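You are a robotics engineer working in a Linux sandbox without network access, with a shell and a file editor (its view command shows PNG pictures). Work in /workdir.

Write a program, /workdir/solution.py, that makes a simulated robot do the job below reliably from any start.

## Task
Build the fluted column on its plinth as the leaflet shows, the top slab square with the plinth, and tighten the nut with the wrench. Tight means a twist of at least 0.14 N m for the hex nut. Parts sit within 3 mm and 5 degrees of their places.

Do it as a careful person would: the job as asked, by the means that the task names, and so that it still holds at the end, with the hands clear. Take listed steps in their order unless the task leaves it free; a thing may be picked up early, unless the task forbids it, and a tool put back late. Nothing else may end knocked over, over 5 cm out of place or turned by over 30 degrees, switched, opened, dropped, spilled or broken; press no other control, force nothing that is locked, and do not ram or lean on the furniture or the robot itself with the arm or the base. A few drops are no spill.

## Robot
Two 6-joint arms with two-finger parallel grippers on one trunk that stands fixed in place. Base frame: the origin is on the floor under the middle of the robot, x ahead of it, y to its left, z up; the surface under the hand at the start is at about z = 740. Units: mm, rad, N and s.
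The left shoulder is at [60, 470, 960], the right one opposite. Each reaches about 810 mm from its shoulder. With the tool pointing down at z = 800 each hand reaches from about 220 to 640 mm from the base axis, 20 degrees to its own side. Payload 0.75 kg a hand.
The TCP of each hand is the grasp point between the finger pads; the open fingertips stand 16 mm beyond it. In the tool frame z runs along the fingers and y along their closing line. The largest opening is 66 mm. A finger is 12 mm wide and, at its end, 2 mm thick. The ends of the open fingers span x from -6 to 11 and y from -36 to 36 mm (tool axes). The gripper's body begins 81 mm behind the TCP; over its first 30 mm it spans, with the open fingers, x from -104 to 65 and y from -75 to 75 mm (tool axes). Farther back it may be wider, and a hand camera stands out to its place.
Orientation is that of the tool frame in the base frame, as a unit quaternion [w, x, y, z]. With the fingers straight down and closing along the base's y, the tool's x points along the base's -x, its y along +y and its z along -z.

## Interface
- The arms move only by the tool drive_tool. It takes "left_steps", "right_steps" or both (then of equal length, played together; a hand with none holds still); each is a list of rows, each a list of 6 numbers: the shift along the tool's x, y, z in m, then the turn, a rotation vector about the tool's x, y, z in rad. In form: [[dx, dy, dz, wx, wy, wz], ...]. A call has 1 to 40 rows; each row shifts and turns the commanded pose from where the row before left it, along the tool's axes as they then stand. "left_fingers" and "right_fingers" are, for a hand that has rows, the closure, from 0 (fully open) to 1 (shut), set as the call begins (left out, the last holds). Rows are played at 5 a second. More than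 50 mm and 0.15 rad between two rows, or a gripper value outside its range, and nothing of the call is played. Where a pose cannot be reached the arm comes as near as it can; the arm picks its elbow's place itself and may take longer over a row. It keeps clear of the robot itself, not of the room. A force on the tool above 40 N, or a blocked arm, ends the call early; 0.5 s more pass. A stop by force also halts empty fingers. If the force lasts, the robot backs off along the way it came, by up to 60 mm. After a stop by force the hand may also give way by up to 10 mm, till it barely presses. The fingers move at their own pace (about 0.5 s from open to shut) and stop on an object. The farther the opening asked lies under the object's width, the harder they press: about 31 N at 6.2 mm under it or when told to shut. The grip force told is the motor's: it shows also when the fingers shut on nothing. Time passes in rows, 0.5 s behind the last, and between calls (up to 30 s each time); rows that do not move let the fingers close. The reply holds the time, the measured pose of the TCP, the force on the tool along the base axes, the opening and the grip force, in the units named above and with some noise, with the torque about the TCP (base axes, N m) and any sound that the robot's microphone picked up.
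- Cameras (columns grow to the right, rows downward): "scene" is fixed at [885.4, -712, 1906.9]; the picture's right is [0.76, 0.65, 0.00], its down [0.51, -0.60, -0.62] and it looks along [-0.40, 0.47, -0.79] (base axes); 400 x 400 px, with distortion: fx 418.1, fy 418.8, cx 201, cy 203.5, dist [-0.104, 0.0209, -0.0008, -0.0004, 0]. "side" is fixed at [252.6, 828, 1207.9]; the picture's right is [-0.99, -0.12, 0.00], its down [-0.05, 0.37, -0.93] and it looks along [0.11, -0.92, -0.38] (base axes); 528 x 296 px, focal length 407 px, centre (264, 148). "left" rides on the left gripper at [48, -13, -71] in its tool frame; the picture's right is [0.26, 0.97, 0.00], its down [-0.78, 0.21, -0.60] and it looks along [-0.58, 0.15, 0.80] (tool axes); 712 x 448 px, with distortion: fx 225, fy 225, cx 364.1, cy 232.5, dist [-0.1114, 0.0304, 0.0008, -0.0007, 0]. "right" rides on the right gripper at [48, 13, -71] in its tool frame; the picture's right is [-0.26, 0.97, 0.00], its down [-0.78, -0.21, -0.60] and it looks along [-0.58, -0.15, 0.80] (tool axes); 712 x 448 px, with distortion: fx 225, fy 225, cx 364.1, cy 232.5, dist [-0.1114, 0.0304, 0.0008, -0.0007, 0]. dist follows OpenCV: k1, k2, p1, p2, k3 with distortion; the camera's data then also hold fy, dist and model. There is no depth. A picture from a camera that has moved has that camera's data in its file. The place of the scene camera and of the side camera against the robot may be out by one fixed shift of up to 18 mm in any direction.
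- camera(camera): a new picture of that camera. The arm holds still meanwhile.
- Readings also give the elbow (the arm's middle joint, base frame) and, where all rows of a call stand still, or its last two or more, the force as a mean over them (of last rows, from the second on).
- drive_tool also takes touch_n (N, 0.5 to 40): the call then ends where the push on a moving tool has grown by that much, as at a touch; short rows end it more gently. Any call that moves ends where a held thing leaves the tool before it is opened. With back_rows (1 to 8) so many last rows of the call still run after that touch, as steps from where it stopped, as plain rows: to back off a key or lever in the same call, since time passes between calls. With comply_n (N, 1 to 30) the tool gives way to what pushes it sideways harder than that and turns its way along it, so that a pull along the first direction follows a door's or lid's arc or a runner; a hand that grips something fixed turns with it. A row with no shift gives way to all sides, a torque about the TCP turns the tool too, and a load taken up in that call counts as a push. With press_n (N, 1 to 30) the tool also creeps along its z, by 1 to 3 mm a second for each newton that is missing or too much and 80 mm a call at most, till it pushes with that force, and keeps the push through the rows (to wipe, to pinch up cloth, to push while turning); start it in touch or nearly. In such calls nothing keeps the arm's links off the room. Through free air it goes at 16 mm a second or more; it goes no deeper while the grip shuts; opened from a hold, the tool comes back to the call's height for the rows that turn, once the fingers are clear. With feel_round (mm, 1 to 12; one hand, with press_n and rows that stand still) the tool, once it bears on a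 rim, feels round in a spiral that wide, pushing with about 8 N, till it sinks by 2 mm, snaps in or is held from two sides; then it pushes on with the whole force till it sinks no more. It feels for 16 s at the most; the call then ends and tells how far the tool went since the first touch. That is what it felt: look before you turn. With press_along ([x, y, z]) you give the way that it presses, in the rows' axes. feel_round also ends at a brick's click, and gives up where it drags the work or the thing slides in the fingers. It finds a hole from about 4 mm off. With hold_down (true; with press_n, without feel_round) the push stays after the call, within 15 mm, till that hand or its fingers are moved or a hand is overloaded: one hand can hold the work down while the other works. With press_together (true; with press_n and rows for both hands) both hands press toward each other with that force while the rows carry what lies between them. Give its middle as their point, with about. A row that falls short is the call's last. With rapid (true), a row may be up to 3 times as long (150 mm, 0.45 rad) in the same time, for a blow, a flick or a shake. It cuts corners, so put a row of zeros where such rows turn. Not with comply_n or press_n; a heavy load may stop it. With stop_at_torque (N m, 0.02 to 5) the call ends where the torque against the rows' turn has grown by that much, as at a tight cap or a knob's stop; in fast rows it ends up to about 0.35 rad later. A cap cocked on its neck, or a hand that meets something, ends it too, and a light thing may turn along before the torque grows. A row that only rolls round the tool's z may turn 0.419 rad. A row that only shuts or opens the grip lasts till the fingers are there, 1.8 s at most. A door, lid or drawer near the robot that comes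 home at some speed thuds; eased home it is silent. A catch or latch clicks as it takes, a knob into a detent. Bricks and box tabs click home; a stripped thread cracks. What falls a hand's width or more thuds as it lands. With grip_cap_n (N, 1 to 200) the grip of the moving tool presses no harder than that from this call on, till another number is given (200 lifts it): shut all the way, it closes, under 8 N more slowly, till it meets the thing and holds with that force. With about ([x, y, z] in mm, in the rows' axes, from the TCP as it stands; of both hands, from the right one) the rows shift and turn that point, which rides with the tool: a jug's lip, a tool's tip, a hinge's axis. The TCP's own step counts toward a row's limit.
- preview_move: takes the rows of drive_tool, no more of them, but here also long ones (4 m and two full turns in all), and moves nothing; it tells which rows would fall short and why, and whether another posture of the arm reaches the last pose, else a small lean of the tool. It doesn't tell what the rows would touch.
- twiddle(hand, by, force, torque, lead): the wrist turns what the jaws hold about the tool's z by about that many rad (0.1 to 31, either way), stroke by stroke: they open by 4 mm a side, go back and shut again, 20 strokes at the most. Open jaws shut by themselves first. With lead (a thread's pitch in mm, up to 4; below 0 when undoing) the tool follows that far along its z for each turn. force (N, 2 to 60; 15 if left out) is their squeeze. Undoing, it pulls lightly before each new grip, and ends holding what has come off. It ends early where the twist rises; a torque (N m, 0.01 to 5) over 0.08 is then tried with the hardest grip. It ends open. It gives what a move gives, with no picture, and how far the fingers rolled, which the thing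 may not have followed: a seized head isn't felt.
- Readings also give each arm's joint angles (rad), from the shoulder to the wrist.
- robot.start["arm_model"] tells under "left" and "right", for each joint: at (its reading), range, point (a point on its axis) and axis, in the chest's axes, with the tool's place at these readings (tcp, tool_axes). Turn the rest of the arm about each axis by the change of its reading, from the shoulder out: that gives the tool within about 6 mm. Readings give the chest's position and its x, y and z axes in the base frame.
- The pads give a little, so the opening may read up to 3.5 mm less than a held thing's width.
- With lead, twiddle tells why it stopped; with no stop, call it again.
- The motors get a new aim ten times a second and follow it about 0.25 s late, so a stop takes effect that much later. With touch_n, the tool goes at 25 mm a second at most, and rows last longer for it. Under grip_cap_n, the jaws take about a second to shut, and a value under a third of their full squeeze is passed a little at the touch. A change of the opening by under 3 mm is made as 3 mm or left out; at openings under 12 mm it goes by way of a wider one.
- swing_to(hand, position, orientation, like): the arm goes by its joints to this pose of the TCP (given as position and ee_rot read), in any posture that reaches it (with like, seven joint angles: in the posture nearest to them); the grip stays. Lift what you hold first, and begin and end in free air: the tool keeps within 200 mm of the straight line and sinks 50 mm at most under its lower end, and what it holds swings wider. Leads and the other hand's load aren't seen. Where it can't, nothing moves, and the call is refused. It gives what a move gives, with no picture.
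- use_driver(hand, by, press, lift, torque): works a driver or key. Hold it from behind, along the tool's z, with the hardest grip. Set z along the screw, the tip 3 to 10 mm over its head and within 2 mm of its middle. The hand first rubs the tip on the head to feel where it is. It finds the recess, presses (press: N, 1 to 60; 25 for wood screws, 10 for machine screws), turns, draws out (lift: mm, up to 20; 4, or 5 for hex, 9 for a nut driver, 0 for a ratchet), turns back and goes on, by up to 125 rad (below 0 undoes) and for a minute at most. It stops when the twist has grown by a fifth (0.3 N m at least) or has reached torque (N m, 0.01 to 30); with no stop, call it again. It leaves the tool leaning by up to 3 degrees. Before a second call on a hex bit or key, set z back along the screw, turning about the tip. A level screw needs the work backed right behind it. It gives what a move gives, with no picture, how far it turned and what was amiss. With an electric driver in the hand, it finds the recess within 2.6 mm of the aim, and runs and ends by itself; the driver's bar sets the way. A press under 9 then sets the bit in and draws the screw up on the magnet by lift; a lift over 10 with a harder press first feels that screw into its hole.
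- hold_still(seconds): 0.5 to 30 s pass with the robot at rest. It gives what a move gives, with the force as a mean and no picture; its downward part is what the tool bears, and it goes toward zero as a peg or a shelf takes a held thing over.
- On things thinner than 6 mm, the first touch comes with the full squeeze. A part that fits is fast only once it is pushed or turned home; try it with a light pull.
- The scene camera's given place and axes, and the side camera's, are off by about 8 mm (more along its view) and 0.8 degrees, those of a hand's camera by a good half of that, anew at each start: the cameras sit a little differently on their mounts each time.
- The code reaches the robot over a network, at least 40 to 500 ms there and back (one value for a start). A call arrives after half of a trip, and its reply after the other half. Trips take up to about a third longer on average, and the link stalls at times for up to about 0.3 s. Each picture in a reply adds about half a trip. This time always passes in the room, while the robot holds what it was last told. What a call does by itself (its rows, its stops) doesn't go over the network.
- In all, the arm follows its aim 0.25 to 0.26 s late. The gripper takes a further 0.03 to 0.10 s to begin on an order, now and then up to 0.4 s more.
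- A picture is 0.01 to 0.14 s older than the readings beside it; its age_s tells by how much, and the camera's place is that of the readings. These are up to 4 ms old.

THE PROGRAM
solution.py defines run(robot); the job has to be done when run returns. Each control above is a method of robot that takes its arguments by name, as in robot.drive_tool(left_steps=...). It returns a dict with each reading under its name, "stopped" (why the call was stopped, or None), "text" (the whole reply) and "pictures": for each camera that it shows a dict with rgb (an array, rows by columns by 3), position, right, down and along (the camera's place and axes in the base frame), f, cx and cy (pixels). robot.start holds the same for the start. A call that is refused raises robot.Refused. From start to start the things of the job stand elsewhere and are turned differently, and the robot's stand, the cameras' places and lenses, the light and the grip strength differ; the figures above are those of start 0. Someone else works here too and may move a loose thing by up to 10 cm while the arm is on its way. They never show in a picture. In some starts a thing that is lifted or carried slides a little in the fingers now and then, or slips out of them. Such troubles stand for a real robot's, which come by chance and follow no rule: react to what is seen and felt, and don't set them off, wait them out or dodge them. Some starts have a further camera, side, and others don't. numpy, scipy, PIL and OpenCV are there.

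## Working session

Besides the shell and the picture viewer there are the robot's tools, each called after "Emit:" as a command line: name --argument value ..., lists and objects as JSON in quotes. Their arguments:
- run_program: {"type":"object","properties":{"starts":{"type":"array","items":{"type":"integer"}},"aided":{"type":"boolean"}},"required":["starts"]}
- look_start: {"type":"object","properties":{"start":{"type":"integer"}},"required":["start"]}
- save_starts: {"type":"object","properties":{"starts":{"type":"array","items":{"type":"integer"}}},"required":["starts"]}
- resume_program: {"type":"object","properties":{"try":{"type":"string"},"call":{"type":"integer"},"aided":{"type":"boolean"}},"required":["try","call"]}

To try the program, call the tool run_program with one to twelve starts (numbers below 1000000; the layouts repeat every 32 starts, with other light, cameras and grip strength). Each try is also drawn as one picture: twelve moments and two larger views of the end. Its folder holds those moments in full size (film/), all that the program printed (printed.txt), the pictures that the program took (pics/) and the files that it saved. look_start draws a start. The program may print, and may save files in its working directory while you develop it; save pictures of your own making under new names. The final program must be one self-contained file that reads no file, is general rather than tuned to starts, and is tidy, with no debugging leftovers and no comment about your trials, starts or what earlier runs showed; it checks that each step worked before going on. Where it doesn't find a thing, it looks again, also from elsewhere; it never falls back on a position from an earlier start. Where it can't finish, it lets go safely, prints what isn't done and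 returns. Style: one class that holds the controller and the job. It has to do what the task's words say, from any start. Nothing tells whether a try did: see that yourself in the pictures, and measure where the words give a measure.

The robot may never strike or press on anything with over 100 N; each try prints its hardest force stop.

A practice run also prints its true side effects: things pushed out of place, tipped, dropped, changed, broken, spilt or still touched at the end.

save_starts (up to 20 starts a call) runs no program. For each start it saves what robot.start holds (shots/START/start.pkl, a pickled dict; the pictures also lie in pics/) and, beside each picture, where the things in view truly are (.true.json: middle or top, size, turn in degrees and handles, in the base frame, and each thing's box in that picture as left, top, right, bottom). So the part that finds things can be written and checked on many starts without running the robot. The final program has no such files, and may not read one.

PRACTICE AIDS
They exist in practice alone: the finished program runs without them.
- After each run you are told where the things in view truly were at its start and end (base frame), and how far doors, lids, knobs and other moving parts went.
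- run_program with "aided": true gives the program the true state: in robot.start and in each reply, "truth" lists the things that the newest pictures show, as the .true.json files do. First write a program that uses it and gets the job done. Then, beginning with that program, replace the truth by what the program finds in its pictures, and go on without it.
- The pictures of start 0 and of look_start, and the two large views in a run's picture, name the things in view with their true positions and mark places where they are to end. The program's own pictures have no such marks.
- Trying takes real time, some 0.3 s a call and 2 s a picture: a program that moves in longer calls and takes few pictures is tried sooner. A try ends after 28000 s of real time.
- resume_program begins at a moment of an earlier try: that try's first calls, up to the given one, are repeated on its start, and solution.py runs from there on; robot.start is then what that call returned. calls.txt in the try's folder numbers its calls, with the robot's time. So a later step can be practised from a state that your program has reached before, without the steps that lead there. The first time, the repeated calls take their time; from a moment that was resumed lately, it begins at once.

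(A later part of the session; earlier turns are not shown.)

Emit:
run_program --starts '[132,135,137,138,139,140,143,144,149,150,155,157]' --aided true

```text
start 132: the program ran to its end; ended at 2202 s after 1166 calls; force stops 0; side effects: none; picture: runs/016_start132/film.png
truly, at the start (base frame, mm): fluted stave middle [526.0, 84.0, 821.0], turned -7.0 degrees; fluted stave middle [418.0, 340.0, 821.0], turned -4.0 degrees; fluted stave middle [425.0, 5.0, 826.0], turned 29.0 degrees; fluted stave middle [637.0, 103.0, 821.0], turned -154.0 degrees; fluted stave middle [336.0, 15.0, 821.0], turned 95.0 degrees; fluted stave middle [635.0, 52.0, 821.0], turned 2.0 degrees; fluted stave middle [547.0, 349.0, 821.0], turned 123.0 degrees; fluted stave middle [366.0, 127.0, 821.0], turned 49.0 degrees; base ring middle [414.0, -229.0, 750.0], turned -102.0 degrees; thin neck ring middle [351.0, -346.0, 748.0], turned 88.0 degrees; flared ring middle [632.0, -233.0, 748.0], turned 63.0 degrees; square top slab middle [624.0, -417.0, 747.0], turned 89.0 degrees; steel strap middle [364.0, -306.0, 742.0], turned 139.0 degrees; hex nut middle [427.0, -94.0, 748.0], turned -94.0 degrees; spanner middle [385.0, -10.0, 759.0], turned -90.0 degrees; column plinth middle [565.0, -60.0, 845.0], turned -90.0 degrees
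truly, at the end (base frame, mm): fluted stave middle [565.0, -95.0, 849.0], turned -90.0 degrees; fluted stave middle [540.0, -84.0, 849.0], turned -135.0 degrees; fluted stave middle [590.0, -84.0, 849.0], turned -45.0 degrees; fluted stave middle [530.0, -60.0, 849.0], turned 180.0 degrees; fluted stave middle [540.0, -35.0, 849.0], turned 135.0 degrees; fluted stave middle [601.0, -60.0, 849.0], turned 0.0 degrees; fluted stave middle [591.0, -35.0, 849.0], turned 45.0 degrees; fluted stave middle [566.0, -24.0, 849.0], turned 90.0 degrees; base ring middle [566.0, -60.0, 774.0], turned -32.0 degrees; thin neck ring middle [565.0, -59.0, 898.0], turned -174.0 degrees; flared ring middle [566.0, -59.0, 911.0], turned 128.0 degrees; square top slab middle [565.0, -60.0, 926.0], turned -179.0 degrees; steel strap middle [565.0, -59.0, 935.0], turned -92.0 degrees; hex nut middle [565.0, -60.0, 943.0], turned -167.0 degrees; spanner middle [385.0, -10.0, 759.0], turned -90.0 degrees; column plinth middle [565.0, -60.0, 845.0], turned -90.0 degrees
END calls 1166 t 2202 cpu 84 rss 347 left ['run the nut down', 'tighten the nut']

start 135: the program ran to its end; ended at 1400 s after 838 calls; force stops 0; side effects: none; picture: runs/016_start135/film.png
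truly, at the start (base frame, mm): fluted stave middle [519.0, 163.0, 821.0], turned -14.0 degrees; fluted stave middle [205.0, 219.0, 821.0], turned -71.0 degrees; fluted stave middle [518.0, 396.0, 821.0], turned 29.0 degrees; fluted stave middle [537.0, 27.0, 821.0], turned -37.0 degrees; fluted stave middle [511.0, 77.0, 821.0], turned -137.0 degrees; fluted stave middle [513.0, 344.0, 821.0], turned -146.0 degrees; fluted stave middle [277.0, 43.0, 826.0], turned 172.0 degrees; fluted stave middle [334.0, 332.0, 821.0], turned -56.0 degrees; base ring middle [240.0, -177.0, 750.0], turned -102.0 degrees; thin neck ring middle [293.0, -384.0, 745.0], turned -10.0 degrees; flared ring middle [473.0, -205.0, 748.0], turned -109.0 degrees; square top slab middle [479.0, -460.0, 747.0], turned 84.0 degrees; steel strap middle [487.0, -170.0, 758.0], turned -109.0 degrees; hex nut middle [286.0, -55.0, 760.0], turned -99.0 degrees; spanner middle [235.0, 40.0, 759.0], turned -90.0 degrees; column plinth middle [415.0, -10.0, 845.0], turned -90.0 degrees
truly, at the end (base frame, mm): fluted stave middle [450.0, -11.0, 849.0], turned -1.0 degrees; fluted stave middle [416.0, 25.0, 849.0], turned 87.0 degrees; fluted stave middle [441.0, 14.0, 849.0], turned 43.0 degrees; fluted stave middle [440.0, -36.0, 849.0], turned -46.0 degrees; fluted stave middle [389.0, -34.0, 849.0], turned -136.0 degrees; fluted stave middle [380.0, -9.0, 849.0], turned 179.0 degrees; fluted stave middle [391.0, 16.0, 849.0], turned 133.0 degrees; fluted stave middle [414.0, -46.0, 849.0], turned -91.0 degrees; base ring middle [415.0, -10.0, 774.0], turned 124.0 degrees; thin neck ring middle [415.0, -10.0, 898.0], turned 121.0 degrees; flared ring middle [416.0, -10.0, 911.0], turned 176.0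 degrees; square top slab middle [415.0, -10.0, 926.0], turned 89.0 degrees; steel strap middle [416.0, -10.0, 935.0], turned -91.0 degrees
END calls 838 t 1400 cpu 58 rss 326 left []

start 137: the program ran to its end; ended at 2202 s after 1213 calls; force stops 0; side effects: none; picture: runs/016_start137/film.png
truly, at the start (base frame, mm): fluted stave middle [247.0, 45.0, 821.0], turned 6.0 degrees; fluted stave middle [270.0, 366.0, 821.0], turned -33.0 degrees; fluted stave middle [382.0, 420.0, 821.0], turned -8.0 degrees; fluted stave middle [674.0, 276.0, 821.0], turned 121.0 degrees; fluted stave middle [454.0, 130.0, 821.0], turned 23.0 degrees; fluted stave middle [339.0, 383.0, 821.0], turned -63.0 degrees; fluted stave middle [587.0, 141.0, 821.0], turned 34.0 degrees; fluted stave middle [257.0, 230.0, 821.0], turned -177.0 degrees; base ring middle [290.0, -119.0, 750.0], turned -107.0 degrees; thin neck ring middle [333.0, -335.0, 745.0], turned -169.0 degrees; flared ring middle [458.0, -133.0, 748.0], turned -22.0 degrees; square top slab middle [480.0, -358.0, 747.0], turned 72.0 degrees; steel strap middle [493.0, -106.0, 758.0], turned 28.0 degrees; hex nut middle [329.0, 22.0, 748.0], turned -92.0 degrees; spanner middle [285.0, 90.0, 759.0], turned -90.0 degrees; column plinth middle [465.0, 40.0, 845.0], turned -90.0 degrees
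truly, at the end (base frame, mm): fluted stave middle [453.0, -1.0, 869.0], turned -80.0 degrees; fluted stave middle [427.0, 6.0, 874.0], turned -125.0 degrees; fluted stave middle [413.0, 29.0, 875.0], turned -171.0 degrees; fluted stave middle [476.0, 13.0, 862.0], turned -37.0 degrees; fluted stave middle [482.0, 39.0, 857.0], turned 8.0 degrees; fluted stave middle [420.0, 55.0, 870.0], turned 143.0 degrees; fluted stave middle [468.0, 62.0, 858.0], turned 54.0 degrees; fluted stave middle [442.0, 69.0, 863.0], turned 99.0 degrees; base ring middle [431.0, 25.0, 794.0], turned 110.0 degrees; thin neck ring middle [459.0, 40.0, 913.0], turned -97.0 degrees; flared ring middle [462.0, 42.0, 926.0], turned 13.0 degrees; square top slab middle [465.0, 44.0, 940.0], turned 51.0 degrees; steel strap middle [467.0, 44.0, 949.0], turned -131.0 degrees; hex nut middle [468.0, 46.0, 955.0], turned 139.0 degrees; column leaflet middle [733.0, -177.0, 873.0], turned -82.0 degrees
END calls 1213 t 2202 cpu 104 rss 343 left ['put the spanner back']

start 138: the program ran to its end; ended at 1844 s after 869 calls; force stops 0; side effects: none; picture: runs/016_start138/film.png
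truly, at the start (base frame, mm): fluted stave middle [555.0, 174.0, 821.0], turned 135.0 degrees; fluted stave middle [340.0, 151.0, 826.0], turned 159.0 degrees; fluted stave middle [260.0, 332.0, 821.0], turned -64.0 degrees; fluted stave middle [389.0, 185.0, 821.0], turned 40.0 degrees; fluted stave middle [256.0, 250.0, 821.0], turned 69.0 degrees; fluted stave middle [604.0, 260.0, 821.0], turned -15.0 degrees; fluted stave middle [583.0, 34.0, 821.0], turned 152.0 degrees; fluted stave middle [606.0, -66.0, 821.0], turned -42.0 degrees; base ring middle [311.0, -131.0, 750.0], turned 115.0 degrees; thin neck ring middle [313.0, -359.0, 745.0], turned 34.0 degrees; flared ring middle [493.0, -137.0, 748.0], turned 15.0 degrees; square top slab middle [476.0, -317.0, 747.0], turned 164.0 degrees; steel strap middle [402.0, -116.0, 742.0], turned -66.0 degrees; hex nut middle [325.0, 15.0, 748.0], turned -101.0 degrees; spanner middle [285.0, 90.0, 759.0], turned -90.0 degrees; column plinth middle [465.0, 40.0, 845.0], turned -90.0 degrees
truly, at the end (base frame, mm): fluted stave middle [501.0, 38.0, 849.0], turned -2.0 degrees; fluted stave middle [440.0, 15.0, 849.0], turned -137.0 degrees; fluted stave middle [467.0, 75.0, 849.0], turned 87.0 degrees; fluted stave middle [492.0, 64.0, 849.0], turned 43.0 degrees; fluted stave middle [430.0, 41.0, 849.0], turned 178.0 degrees; fluted stave middle [489.0, 13.0, 849.0], turned -47.0 degrees; fluted stave middle [442.0, 66.0, 849.0], turned 132.0 degrees; fluted stave middle [464.0, 4.0, 849.0], turned -93.0 degrees; base ring middle [465.0, 39.0, 774.0], turned 40.0 degrees; thin neck ring middle [466.0, 40.0, 898.0], turned -34.0 degrees; flared ring middle [465.0, 40.0, 911.0], turned 70.0 degrees; square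 top slab middle [465.0, 39.0, 926.0], turned 175.0 degrees; steel strap middle [466.0, 38.0, 935.0], turned -96.0 degrees
END calls 869 t 1844 cpu 83 rss 409 left []

start 139: the program ran to its end; ended at 2204 s after 1083 calls; force stops 0; side effects: none; picture: runs/016_start139/film.png
truly, at the start (base frame, mm): fluted stave middle [420.0, 427.0, 821.0], turned 44.0 degrees; fluted stave middle [591.0, 97.0, 821.0], turned -55.0 degrees; fluted stave middle [646.0, 360.0, 821.0], turned -107.0 degrees; fluted stave middle [443.0, 164.0, 821.0], turned -61.0 degrees; fluted stave middle [316.0, -112.0, 766.0], turned 63.0 degrees; fluted stave middle [282.0, 233.0, 821.0], turned 151.0 degrees; fluted stave middle [333.0, 379.0, 821.0], turned -55.0 degrees; fluted stave middle [438.0, 137.0, 746.0], turned -179.0 degrees; base ring middle [296.0, -157.0, 750.0], turned 7.0 degrees; thin neck ring middle [308.0, -331.0, 745.0], turned -132.0 degrees; flared ring middle [467.0, -186.0, 748.0], turned -10.0 degrees; square top slab middle [494.0, -388.0, 747.0], turned 138.0 degrees; steel strap middle [585.0, -41.0, 742.0], turned 124.0 degrees; hex nut middle [343.0, 6.0, 748.0], turned -95.0 degrees; spanner middle [295.0, 94.0, 759.0], turned -90.0 degrees; column plinth middle [465.0, 40.0, 845.0], turned -90.0 degrees
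truly, at the end (base frame, mm): fluted stave middle [466.0, 75.0, 849.0], turned 90.0 degrees; fluted stave middle [501.0, 40.0, 849.0], turned 0.0 degrees; fluted stave middle [430.0, 40.0, 849.0], turned -180.0 degrees; fluted stave middle [466.0, 5.0, 849.0], turned -90.0 degrees; fluted stave middle [490.0, 15.0, 849.0], turned -45.0 degrees; fluted stave middle [441.0, 15.0, 849.0], turned -135.0 degrees; fluted stave middle [491.0, 65.0, 849.0], turned 45.0 degrees; fluted stave middle [441.0, 65.0, 849.0], turned 135.0 degrees; base ring middle [466.0, 41.0, 774.0], turned -79.0 degrees; thin neck ring middle [466.0, 40.0, 898.0], turned -44.0 degrees; flared ring middle [466.0, 41.0, 911.0], turned 147.0 degrees; square top slab middle [466.0, 39.0, 926.0], turned -88.0 degrees; steel strap middle [466.0, 40.0, 935.0], turned 92.0 degrees; hex nut middle [343.0, 6.0, 748.0], turned -95.0 degrees; spanner middle [295.0, 94.0, 759.0], turned -90.0 degrees; column plinth middle [465.0, 40.0, 845.0], turned -90.0 degrees
END calls 1083 t 2203 cpu 151 rss 439 left ['fit the nut', 'run the nut down']

start 140: the program ran to its end; ended at 1871 s after 900 calls; force stops 0; side effects: none; picture: runs/016_start140/film.png
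truly, at the start (base frame, mm): fluted stave middle [686.0, 200.0, 821.0], turned -177.0 degrees; fluted stave middle [483.0, 432.0, 821.0], turned -41.0 degrees; fluted stave middle [401.0, 404.0, 821.0], turned 159.0 degrees; fluted stave middle [520.0, 328.0, 821.0], turned 177.0 degrees; fluted stave middle [321.0, 79.0, 821.0], turned 20.0 degrees; fluted stave middle [210.0, 290.0, 821.0], turned -50.0 degrees; fluted stave middle [557.0, -45.0, 821.0], turned -26.0 degrees; fluted stave middle [282.0, 217.0, 826.0], turned -14.0 degrees; base ring middle [247.0, -139.0, 750.0], turned 88.0 degrees; thin neck ring middle [296.0, -348.0, 745.0], turned 12.0 degrees; flared ring middle [417.0, -61.0, 748.0], turned -26.0 degrees; square top slab middle [459.0, -265.0, 747.0], turned 66.0 degrees; steel strap middle [340.0, -102.0, 742.0], turned 92.0 degrees; hex nut middle [283.0, 143.0, 748.0], turned -111.0 degrees; spanner middle [235.0, 140.0, 759.0], turned -90.0 degrees; column plinth middle [415.0, 90.0, 845.0], turned -90.0 degrees
truly, at the end (base frame, mm): fluted stave middle [416.0, 123.0, 849.0], turned 88.0 degrees; fluted stave middle [379.0, 91.0, 849.0], turned 177.0 degrees; fluted stave middle [450.0, 86.0, 849.0], turned -4.0 degrees; fluted stave middle [388.0, 66.0, 849.0], turned -137.0 degrees; fluted stave middle [441.0, 112.0, 849.0], turned 41.0 degrees; fluted stave middle [412.0, 53.0, 849.0], turned -94.0 degrees; fluted stave middle [438.0, 62.0, 849.0], turned -49.0 degrees; fluted stave middle [390.0, 115.0, 849.0], turned 133.0 degrees; base ring middle [415.0, 89.0, 774.0], turned 63.0 degrees; thin neck ring middle [414.0, 89.0, 898.0], turned -57.0 degrees; flared ring middle [414.0, 89.0, 911.0], turned -65.0 degrees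; square top slab middle [414.0, 89.0, 926.0], turned 173.0 degrees; steel strap middle [414.0, 89.0, 935.0], turned 83.0 degrees; spanner middle [235.0, 139.0, 759.0], turned -90.0 degrees
END calls 900 t 1870 cpu 62 rss 346 left []

start 143: the program ran to its end; ended at 1978 s after 1236 calls; force stops 0; side effects: none; picture: runs/016_start143/film.png
truly, at the start (base frame, mm): fluted stave middle [411.0, 386.0, 821.0], turned 8.0 degrees; fluted stave middle [372.0, 63.0, 821.0], turned -137.0 degrees; fluted stave middle [566.0, 94.0, 821.0], turned -119.0 degrees; fluted stave middle [614.0, 26.0, 821.0], turned 28.0 degrees; fluted stave middle [491.0, 120.0, 821.0], turned -36.0 degrees; fluted stave middle [293.0, 261.0, 821.0], turned -123.0 degrees; fluted stave middle [262.0, 160.0, 821.0], turned -10.0 degrees; fluted stave middle [268.0, 213.0, 821.0], turned 154.0 degrees; base ring middle [294.0, -168.0, 750.0], turned -2.0 degrees; thin neck ring middle [392.0, -382.0, 745.0], turned 60.0 degrees; flared ring middle [496.0, -177.0, 748.0], turned -50.0 degrees; square top slab middle [588.0, -369.0, 747.0], turned 19.0 degrees; steel strap middle [602.0, 248.0, 742.0], turned 82.0 degrees; hex nut middle [343.0, -14.0, 748.0], turned -89.0 degrees; spanner middle [292.0, 41.0, 759.0], turned -89.0 degrees; column plinth middle [465.0, -10.0, 845.0], turned -90.0 degrees
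truly, at the end (base frame, mm): fluted stave middle [465.0, 26.0, 849.0], turned 89.0 degrees; fluted stave middle [464.0, -45.0, 849.0], turned -91.0 degrees; fluted stave middle [438.0, -34.0, 849.0], turned -138.0 degrees; fluted stave middle [500.0, -12.0, 849.0], turned -1.0 degrees; fluted stave middle [491.0, 14.0, 849.0], turned 44.0 degrees; fluted stave middle [440.0, 16.0, 849.0], turned 133.0 degrees; fluted stave middle [489.0, -36.0, 849.0], turned -47.0 degrees; fluted stave middle [429.0, -8.0, 849.0], turned 178.0 degrees; base ring middle [465.0, -10.0, 774.0], turned -97.0 degrees; thin neck ring middle [465.0, -10.0, 898.0], turned -155.0 degrees; flared ring middle [465.0, -9.0, 911.0], turned 28.0 degrees; square top slab middle [464.0, -10.0, 926.0], turned 90.0 degrees; steel strap middle [464.0, -9.0, 935.0], turned 90.0 degrees
END calls 1236 t 1978 cpu 94 rss 395 left []

start 144: the program ran to its end; ended at 1358 s after 705 calls; force stops 0; side effects: none; picture: runs/016_start144/film.png
truly, at the start (base frame, mm): fluted stave middle [572.0, 18.0, 821.0], turned -48.0 degrees; fluted stave middle [480.0, 409.0, 821.0], turned -99.0 degrees; fluted stave middle [387.0, 449.0, 821.0], turned 148.0 degrees; fluted stave middle [329.0, 163.0, 826.0], turned -14.0 degrees; fluted stave middle [381.0, 173.0, 821.0], turned -163.0 degrees; fluted stave middle [439.0, 147.0, 821.0], turned 67.0 degrees; fluted stave middle [583.0, 108.0, 821.0], turned 128.0 degrees; fluted stave middle [268.0, 206.0, 821.0], turned -124.0 degrees; base ring middle [308.0, -109.0, 750.0], turned -88.0 degrees; thin neck ring middle [340.0, -312.0, 745.0], turned 137.0 degrees; flared ring middle [505.0, -117.0, 748.0], turned 140.0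 degrees; square top slab middle [506.0, -332.0, 747.0], turned -99.0 degrees; steel strap middle [446.0, -183.0, 742.0], turned 164.0 degrees; hex nut middle [338.0, 98.0, 748.0], turned -66.0 degrees; spanner middle [285.0, 90.0, 759.0], turned -90.0 degrees; column plinth middle [465.0, 40.0, 845.0], turned -90.0 degrees
truly, at the end (base frame, mm): fluted stave middle [490.0, 14.0, 849.0], turned -46.0 degrees; fluted stave middle [430.0, 40.0, 849.0], turned 179.0 degrees; fluted stave middle [489.0, 63.0, 849.0], turned 45.0 degrees; fluted stave middle [502.0, 40.0, 849.0], turned 0.0 degrees; fluted stave middle [464.0, 3.0, 849.0], turned -93.0 degrees; fluted stave middle [465.0, 75.0, 849.0], turned 90.0 degrees; fluted stave middle [440.0, 65.0, 849.0], turned 134.0 degrees; fluted stave middle [440.0, 16.0, 849.0], turned -135.0 degrees; base ring middle [466.0, 39.0, 774.0], turned -161.0 degrees; thin neck ring middle [449.0, 52.0, 917.0], turned 87.0 degrees; flared ring middle [505.0, -117.0, 748.0], turned 140.0 degrees; square top slab middle [506.0, -332.0, 747.0], turned -99.0 degrees; steel strap middle [446.0, -183.0, 742.0], turned 164.0 degrees; hex nut middle [338.0, 98.0, 748.0], turned -66.0 degrees
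END calls 705 t 1358 cpu 92 rss 343 left ['fit the neck ring', 'fit the flared ring']

start 149: the program ran to its end; ended at 1298 s after 661 calls; force stops 0; side effects: none; picture: runs/016_start149/film.png
truly, at the start (base frame, mm): fluted stave middle [340.0, 217.0, 821.0], turned 62.0 degrees; fluted stave middle [611.0, 102.0, 821.0], turned -150.0 degrees; fluted stave middle [218.0, 296.0, 821.0], turned 54.0 degrees; fluted stave middle [393.0, 214.0, 821.0], turned -159.0 degrees; fluted stave middle [361.0, -28.0, 821.0], turned 130.0 degrees; fluted stave middle [458.0, 234.0, 821.0], turned 103.0 degrees; fluted stave middle [558.0, 6.0, 821.0], turned -75.0 degrees; fluted stave middle [223.0, 412.0, 821.0], turned 137.0 degrees; base ring middle [318.0, -126.0, 750.0], turned 89.0 degrees; thin neck ring middle [283.0, -307.0, 745.0], turned -146.0 degrees; flared ring middle [475.0, -125.0, 748.0], turned 121.0 degrees; square top slab middle [463.0, -328.0, 747.0], turned 132.0 degrees; steel strap middle [571.0, 294.0, 742.0], turned 117.0 degrees; hex nut middle [244.0, 43.0, 748.0], turned -86.0 degrees; column plinth middle [415.0, 90.0, 845.0], turned -90.0 degrees; spanner middle [252.0, 155.0, 759.0], turned -91.0 degrees
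truly, at the end (base frame, mm): fluted stave middle [441.0, 114.0, 849.0], turned 44.0 degrees; fluted stave middle [415.0, 54.0, 849.0], turned -90.0 degrees; fluted stave middle [391.0, 115.0, 849.0], turned 134.0 degrees; fluted stave middle [416.0, 125.0, 849.0], turned 89.0 degrees; fluted stave middle [380.0, 90.0, 849.0], turned 179.0 degrees; fluted stave middle [451.0, 89.0, 849.0], turned -1.0 degrees; fluted stave middle [440.0, 65.0, 849.0], turned -46.0 degrees; fluted stave middle [390.0, 65.0, 849.0], turned -136.0 degrees; base ring middle [415.0, 90.0, 774.0], turned -15.0 degrees; thin neck ring middle [415.0, 90.0, 898.0], turned 151.0 degrees; flared ring middle [416.0, 90.0, 911.0], turned 177.0 degrees; square top slab middle [416.0, 90.0, 926.0], turned -91.0 degrees; steel strap middle [416.0, 91.0, 935.0], turned 89.0 degrees; hex nut middle [415.0, 90.0, 941.0], turned -15.0 degrees; spanner middle [252.0, 155.0, 759.0], turned -92.0 degrees
END calls 661 t 1298 cpu 63 rss 330 left []

start 150: the program ran to its end; ended at 2200 s after 1258 calls; force stops 0; side effects: column spanner is still touched; picture: runs/016_start150/film.png
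truly, at the start (base frame, mm): fluted stave middle [595.0, 362.0, 821.0], turned -36.0 degrees; fluted stave middle [397.0, 152.0, 826.0], turned -7.0 degrees; fluted stave middle [760.0, 226.0, 821.0], turned 161.0 degrees; fluted stave middle [517.0, 420.0, 821.0], turned -76.0 degrees; fluted stave middle [321.0, 203.0, 821.0], turned 93.0 degrees; fluted stave middle [498.0, 162.0, 821.0], turned 73.0 degrees; fluted stave middle [394.0, 91.0, 826.0], turned -60.0 degrees; fluted stave middle [676.0, 41.0, 821.0], turned 36.0 degrees; base ring middle [367.0, -118.0, 750.0], turned 160.0 degrees; thin neck ring middle [437.0, -306.0, 745.0], turned 118.0 degrees; flared ring middle [545.0, -137.0, 748.0], turned 75.0 degrees; square top slab middle [599.0, -304.0, 747.0], turned -179.0 degrees; steel strap middle [617.0, 146.0, 742.0], turned -164.0 degrees; hex nut middle [373.0, -3.0, 752.0], turned -93.0 degrees; spanner middle [335.0, 90.0, 759.0], turned -90.0 degrees; column plinth middle [515.0, 40.0, 845.0], turned -90.0 degrees
truly, at the end (base frame, mm): fluted stave middle [518.0, 5.0, 851.0], turned -92.0 degrees; fluted stave middle [546.0, 65.0, 850.0], turned 43.0 degrees; fluted stave middle [496.0, 67.0, 852.0], turned 132.0 degrees; fluted stave middle [484.0, 42.0, 853.0], turned 177.0 degrees; fluted stave middle [521.0, 76.0, 851.0], turned 87.0 degrees; fluted stave middle [494.0, 15.0, 852.0], turned -137.0 degrees; fluted stave middle [544.0, 14.0, 850.0], turned -47.0 degrees; fluted stave middle [555.0, 40.0, 850.0], turned -2.0 degrees; base ring middle [516.0, 40.0, 776.0], turned -126.0 degrees; thin neck ring middle [522.0, 40.0, 900.0], turned -16.0 degrees; flared ring middle [522.0, 41.0, 913.0], turned 17.0 degrees; square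 top slab middle [523.0, 41.0, 928.0], turned -95.0 degrees; steel strap middle [523.0, 41.0, 938.0], turned 86.0 degrees; spanner middle [433.0, 37.0, 940.0], turned -4.0 degrees; column plinth middle [519.0, 40.0, 847.0], turned -90.0 degrees; column leaflet middle [821.0, -163.0, 873.0], turned -86.0 degrees
END calls 1258 t 2200 cpu 80 rss 420 left ['tighten the nut', 'put the spanner back']

start 155: the program ran to its end; ended at 1540 s after 892 calls; force stops 0; side effects: none; picture: runs/016_start155/film.png
truly, at the start (base frame, mm): fluted stave middle [419.0, 282.0, 821.0], turned -137.0 degrees; fluted stave middle [297.0, 208.0, 821.0], turned -169.0 degrees; fluted stave middle [483.0, 73.0, 821.0], turned -59.0 degrees; fluted stave middle [501.0, 300.0, 821.0], turned 11.0 degrees; fluted stave middle [343.0, 59.0, 826.0], turned -97.0 degrees; fluted stave middle [537.0, 100.0, 821.0], turned 169.0 degrees; fluted stave middle [482.0, -180.0, 821.0], turned 6.0 degrees; fluted stave middle [634.0, 172.0, 821.0], turned 97.0 degrees; base ring middle [312.0, -209.0, 750.0], turned -72.0 degrees; thin neck ring middle [357.0, -422.0, 745.0], turned -172.0 degrees; flared ring middle [499.0, -327.0, 748.0], turned -5.0 degrees; square top slab middle [608.0, -486.0, 747.0], turned -17.0 degrees; steel strap middle [587.0, 144.0, 742.0], turned 88.0 degrees; hex nut middle [337.0, -93.0, 748.0], turned -81.0 degrees; spanner middle [285.0, -10.0, 759.0], turned -90.0 degrees; column plinth middle [465.0, -60.0, 845.0], turned -90.0 degrees
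truly, at the end (base frame, mm): fluted stave middle [440.0, -35.0, 849.0], turned 135.0 degrees; fluted stave middle [440.0, -86.0, 849.0], turned -134.0 degrees; fluted stave middle [500.0, -61.0, 849.0], turned -1.0 degrees; fluted stave middle [490.0, -35.0, 849.0], turned 44.0 degrees; fluted stave middle [464.0, -96.0, 849.0], turned -90.0 degrees; fluted stave middle [430.0, -61.0, 849.0], turned -179.0 degrees; fluted stave middle [489.0, -86.0, 849.0], turned -45.0 degrees; fluted stave middle [466.0, -25.0, 849.0], turned 89.0 degrees; base ring middle [465.0, -60.0, 774.0], turned 170.0 degrees; thin neck ring middle [465.0, -60.0, 898.0], turned -42.0 degrees; flared ring middle [465.0, -60.0, 911.0], turned -67.0 degrees; square top slab middle [465.0, -60.0, 926.0], turned 2.0 degrees; steel strap middle [580.0, 157.0, 742.0], turned 83.0 degrees; hex nut middle [337.0, -93.0, 748.0], turned -81.0 degrees
END calls 892 t 1540 cpu 84 rss 344 left ['fit the strap', 'fit the nut']

start 157: the program ran to its end; ended at 2036 s after 1090 calls; force stops 0; side effects: none; picture: runs/016_start157/film.png
truly, at the start (base frame, mm): fluted stave middle [655.0, 105.0, 821.0], turned -132.0 degrees; fluted stave middle [293.0, 214.0, 821.0], turned 137.0 degrees; fluted stave middle [640.0, 36.0, 821.0], turned 146.0 degrees; fluted stave middle [588.0, 162.0, 821.0], turned 85.0 degrees; fluted stave middle [316.0, 301.0, 821.0], turned 155.0 degrees; fluted stave middle [407.0, 357.0, 821.0], turned -146.0 degrees; fluted stave middle [459.0, 180.0, 821.0], turned -175.0 degrees; fluted stave middle [521.0, 462.0, 821.0], turned 173.0 degrees; base ring middle [371.0, -192.0, 750.0], turned 111.0 degrees; thin neck ring middle [380.0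, -360.0, 745.0], turned 3.0 degrees; flared ring middle [593.0, -129.0, 748.0], turned 49.0 degrees; square top slab middle [542.0, -367.0, 747.0], turned 115.0 degrees; steel strap middle [417.0, -92.0, 742.0], turned -14.0 degrees; hex nut middle [376.0, 5.0, 748.0], turned -89.0 degrees; spanner middle [335.0, 90.0, 759.0], turned -90.0 degrees; column plinth middle [515.0, 40.0, 845.0], turned -90.0 degrees
truly, at the end (base frame, mm): fluted stave middle [515.0, 4.0, 849.0], turned -90.0 degrees; fluted stave middle [515.0, 76.0, 849.0], turned 90.0 degrees; fluted stave middle [479.0, 38.0, 849.0], turned -178.0 degrees; fluted stave middle [550.0, 41.0, 849.0], turned 1.0 degrees; fluted stave middle [540.0, 66.0, 849.0], turned 46.0 degrees; fluted stave middle [626.0, -50.0, 753.0], turned 99.0 degrees; fluted stave middle [490.0, 14.0, 849.0], turned -133.0 degrees; fluted stave middle [490.0, 65.0, 849.0], turned 134.0 degrees; base ring middle [515.0, 40.0, 774.0], turned -164.0 degrees; thin neck ring middle [380.0, -360.0, 745.0], turned 3.0 degrees; flared ring middle [593.0, -131.0, 748.0], turned 49.0 degrees; square top slab middle [542.0, -367.0, 747.0], turned 115.0 degrees; steel strap middle [417.0, -92.0, 742.0], turned -14.0 degrees; hex nut middle [376.0, 5.0, 748.0], turned -89.0 degrees
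END calls 1090 t 2036 cpu 266 rss 427 left ['fit the stave', 'fit the neck ring']
```

```bash
cd /workdir; cat lg.sh; for s in 132 135 137 138 139 140 143 144 149 150 155 157; do echo "== $s"; grep -h "^Looking\|^Could\|^Not done\|^The col\|CRACK\|Traceback\|OUT OF\|~~\|!!" -n runs/016_start$s/log.txt | cut -c1-170; done
```

```text
#!/bin/bash
# lg.sh run from to [pattern-to-drop]
sed -E 's/ +/ /g; s/\[ /[/g; s/\. / /g; s/\.\]/]/g; s/^ //' runs/$1/log.txt | awk -v a=$2 -v b=$3 '{n=($1=="----")?$2:(($1 ~ /^[0-9]+$/)?$1:n)} n>=a && n<=b' | grep -vE "${4:-XXXX}" | cut -c1-${W:-170}
== 132
31:   !! call 167 drive_tool None ["right hand out of reach, approached as far as the arm can: row 1 (row 1: the arm can't take that pose from this posture; short by 0.0 
32:Looking again, because the right arm was stopped: right hand out of reach, approached as far as the arm can.
117:Could not fit the neck ring this time.
175:Looking again, because the strap does not go onto the rod.
229:Looking again, because the nut does not run down.
249:   !! call 1111 drive_tool stopped in row 2 (right hand): the held thing left the tool; the commanded pose is now the measured one []
250:Looking again, because the right arm was stopped: stopped in row 2 (right hand): the held thing left the tool; the commanded pose is now the measured one.
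254:OUT OF TIME
== 135
199:   !! call 686 drive_tool stopped in row 10 (left hand): the held thing left the tool; the commanded pose is now the measured one []
202:   !! call 702 drive_tool stopped in row 5 (left hand): the held thing left the tool; the commanded pose is now the measured one []
204:   !! call 711 drive_tool stopped in row 5 (left hand): the held thing left the tool; the commanded pose is now the measured one []
277:The column is built and its nut is tight.
== 137
5:Looking again, because the base ring is not where it was expected.
95:   !! call 363 drive_tool stopped in row 1 (right hand): the held thing left the tool; the commanded pose is now the measured one []
96:Looking again, because the right arm was stopped: stopped in row 1 (right hand): the held thing left the tool; the commanded pose is now the measured one.
117:Could not fit the neck ring this time.
120:Looking again, because there is no way to carry the neck ring.
237:   !! call 883 drive_tool stopped in row 6 (left hand): the held thing left the tool; the commanded pose is now the measured one []
334:Looking again, because the left arm cannot reach that far.
374:   !! call 1149 drive_tool stopped in row 19 (left hand): the held thing left the tool; the commanded pose is now the measured one []
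375:Looking again, because the left arm was stopped: stopped in row 19 (left hand): the held thing left the tool; the commanded pose is now the measured one.
379:OUT OF TIME
== 138
80:Looking again, because the stave is not between the fingers.
198:   !! call 721 drive_tool stopped in row 15 (left hand): the held thing left the tool; the commanded pose is now the measured one []
281:The column is built and its nut is tight.
== 139
3:Looking again, because the plinth is not to be seen.
14:   !! call 163 drive_tool stopped in row 1 (left hand): the held thing left the tool; the commanded pose is now the measured one []
15:   ~~ call 163 heard thud
16:Looking again, because the left arm was stopped: stopped in row 1 (left hand): the held thing left the tool; the commanded pose is now the measured one.
83:Looking again, because the stave is not where it was expected.
127:   !! call 572 drive_tool stopped in row 3 (left hand): the held thing left the tool; the commanded pose is now the measured one []
128:Looking again, because the left arm was stopped: stopped in row 3 (left hand): the held thing left the tool; the commanded pose is now the measured one.
142:   !! call 653 drive_tool stopped in row 3 (left hand): the held thing left the tool; the commanded pose is now the measured one []
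143:Looking again, because the left arm was stopped: stopped in row 3 (left hand): the held thing left the tool; the commanded pose is now the measured one.
162:Looking again, because the stave is not where it was expected.
195:   !! call 889 drive_tool stopped in row 7 (right hand): the held thing left the tool; the commanded pose is now the measured one []
196:Looking again, because the right arm was stopped: stopped in row 7 (right hand): the held thing left the tool; the commanded pose is now the measured one.
247:OUT OF TIME
== 140
118:Could not fit the top slab this time.
307:Looking again, because the nut does not come tight.
333:The column is built and its nut is tight.
== 143
95:Could not fit the neck ring this time.
105:Could not fit the neck ring this time.
168:Looking again, because the strap does not go onto the rod.
198:Looking again, because the nut is not between the fingers.
207:Looking again, because the nut is not between the fingers.
271:   !! call 1165 drive_tool stopped in row 7 (right hand): the held thing left the tool; the commanded pose is now the measured one []
310:The column is built and its nut is tight.
== 144
95:Could not fit the neck ring this time.
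117:   !! call 366 drive_tool stopped in row 2 (left hand): the held thing left the tool; the commanded pose is now the measured one []
118:Looking again, because the left arm was stopped: stopped in row 2 (left hand): the held thing left the tool; the commanded pose is now the measured one.
133:Looking again, because no neck ring is to be seen.
151:Looking again, because no neck ring is to be seen.
168:Looking again, because no neck ring is to be seen.
184:Looking again, because no neck ring is to be seen.
200:Looking again, because no neck ring is to be seen.
203:Not done: fit the neck ring, fit the flared ring, fit the top slab, fit the strap, fit the nut, run the nut down, tighten the nut.
== 149
5:Looking again, because the base ring is not where it was expected.
192:The column is built and its nut is tight.
== 150
122:Could not fit the neck ring this time.
132:Could not fit the neck ring this time.
224:   !! call 863 drive_tool stopped in row 10 (left hand): the held thing left the tool; the commanded pose is now the measured one []
228:   !! call 883 drive_tool stopped in row 2 (left hand): the held thing left the tool; the commanded pose is now the measured one []
229:Looking again, because the left arm was stopped: stopped in row 2 (left hand): the held thing left the tool; the commanded pose is now the measured one.
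238:   !! call 972 drive_tool stopped in row 4 (left hand): the held thing left the tool; the commanded pose is now the measured one []
241:   !! call 987 drive_tool stopped in row 3 (left hand): the held thing left the tool; the commanded pose is now the measured one []
243:   !! call 994 drive_tool stopped in row 6 (left hand): the held thing left the tool; the commanded pose is now the measured one []
350:Looking again, because the left arm cannot reach that far.
366:OUT OF TIME
== 155
77:Could not fit the stave this time.
96:Could not fit the stave this time.
137:Looking again, because the strap is not between the fingers.
146:Looking again, because the strap is not between the fingers.
153:Looking again, because the strap is not where it was expected.
160:Looking again, because the strap is not where it was expected.
167:Looking again, because the strap is not where it was expected.
174:Looking again, because the strap is not where it was expected.
181:Looking again, because the strap is not where it was expected.
184:Not done: fit the strap, fit the nut, run the nut down, tighten the nut.
== 157
14:Could not fit the base ring this time.
17:Looking again, because there is no way to carry the base ring.
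42:   !! call 223 drive_tool stopped in row 5 (left hand): the held thing left the tool; the commanded pose is now the measured one []
43:Looking again, because the left arm was stopped: stopped in row 5 (left hand): the held thing left the tool; the commanded pose is now the measured one.
75:Looking again, because the stave did not stay where it was put.
91:Looking again, because the stave did not stay where it was put.
149:Looking again, because there is no way to carry the stave.
162:Looking again, because there is no way to carry the stave.
175:Looking again, because there is no way to carry the stave.
188:Looking again, because there is no way to carry the stave.
201:Looking again, because there is no way to carry the stave.
214:Looking again, because there is no way to carry the stave.
227:Looking again, because there is no way to carry the stave.
230:Not done: fit the stave, fit the neck ring, fit the flared ring, fit the top slab, fit the strap, fit the nut, run the nut down, tighten the nut.
```

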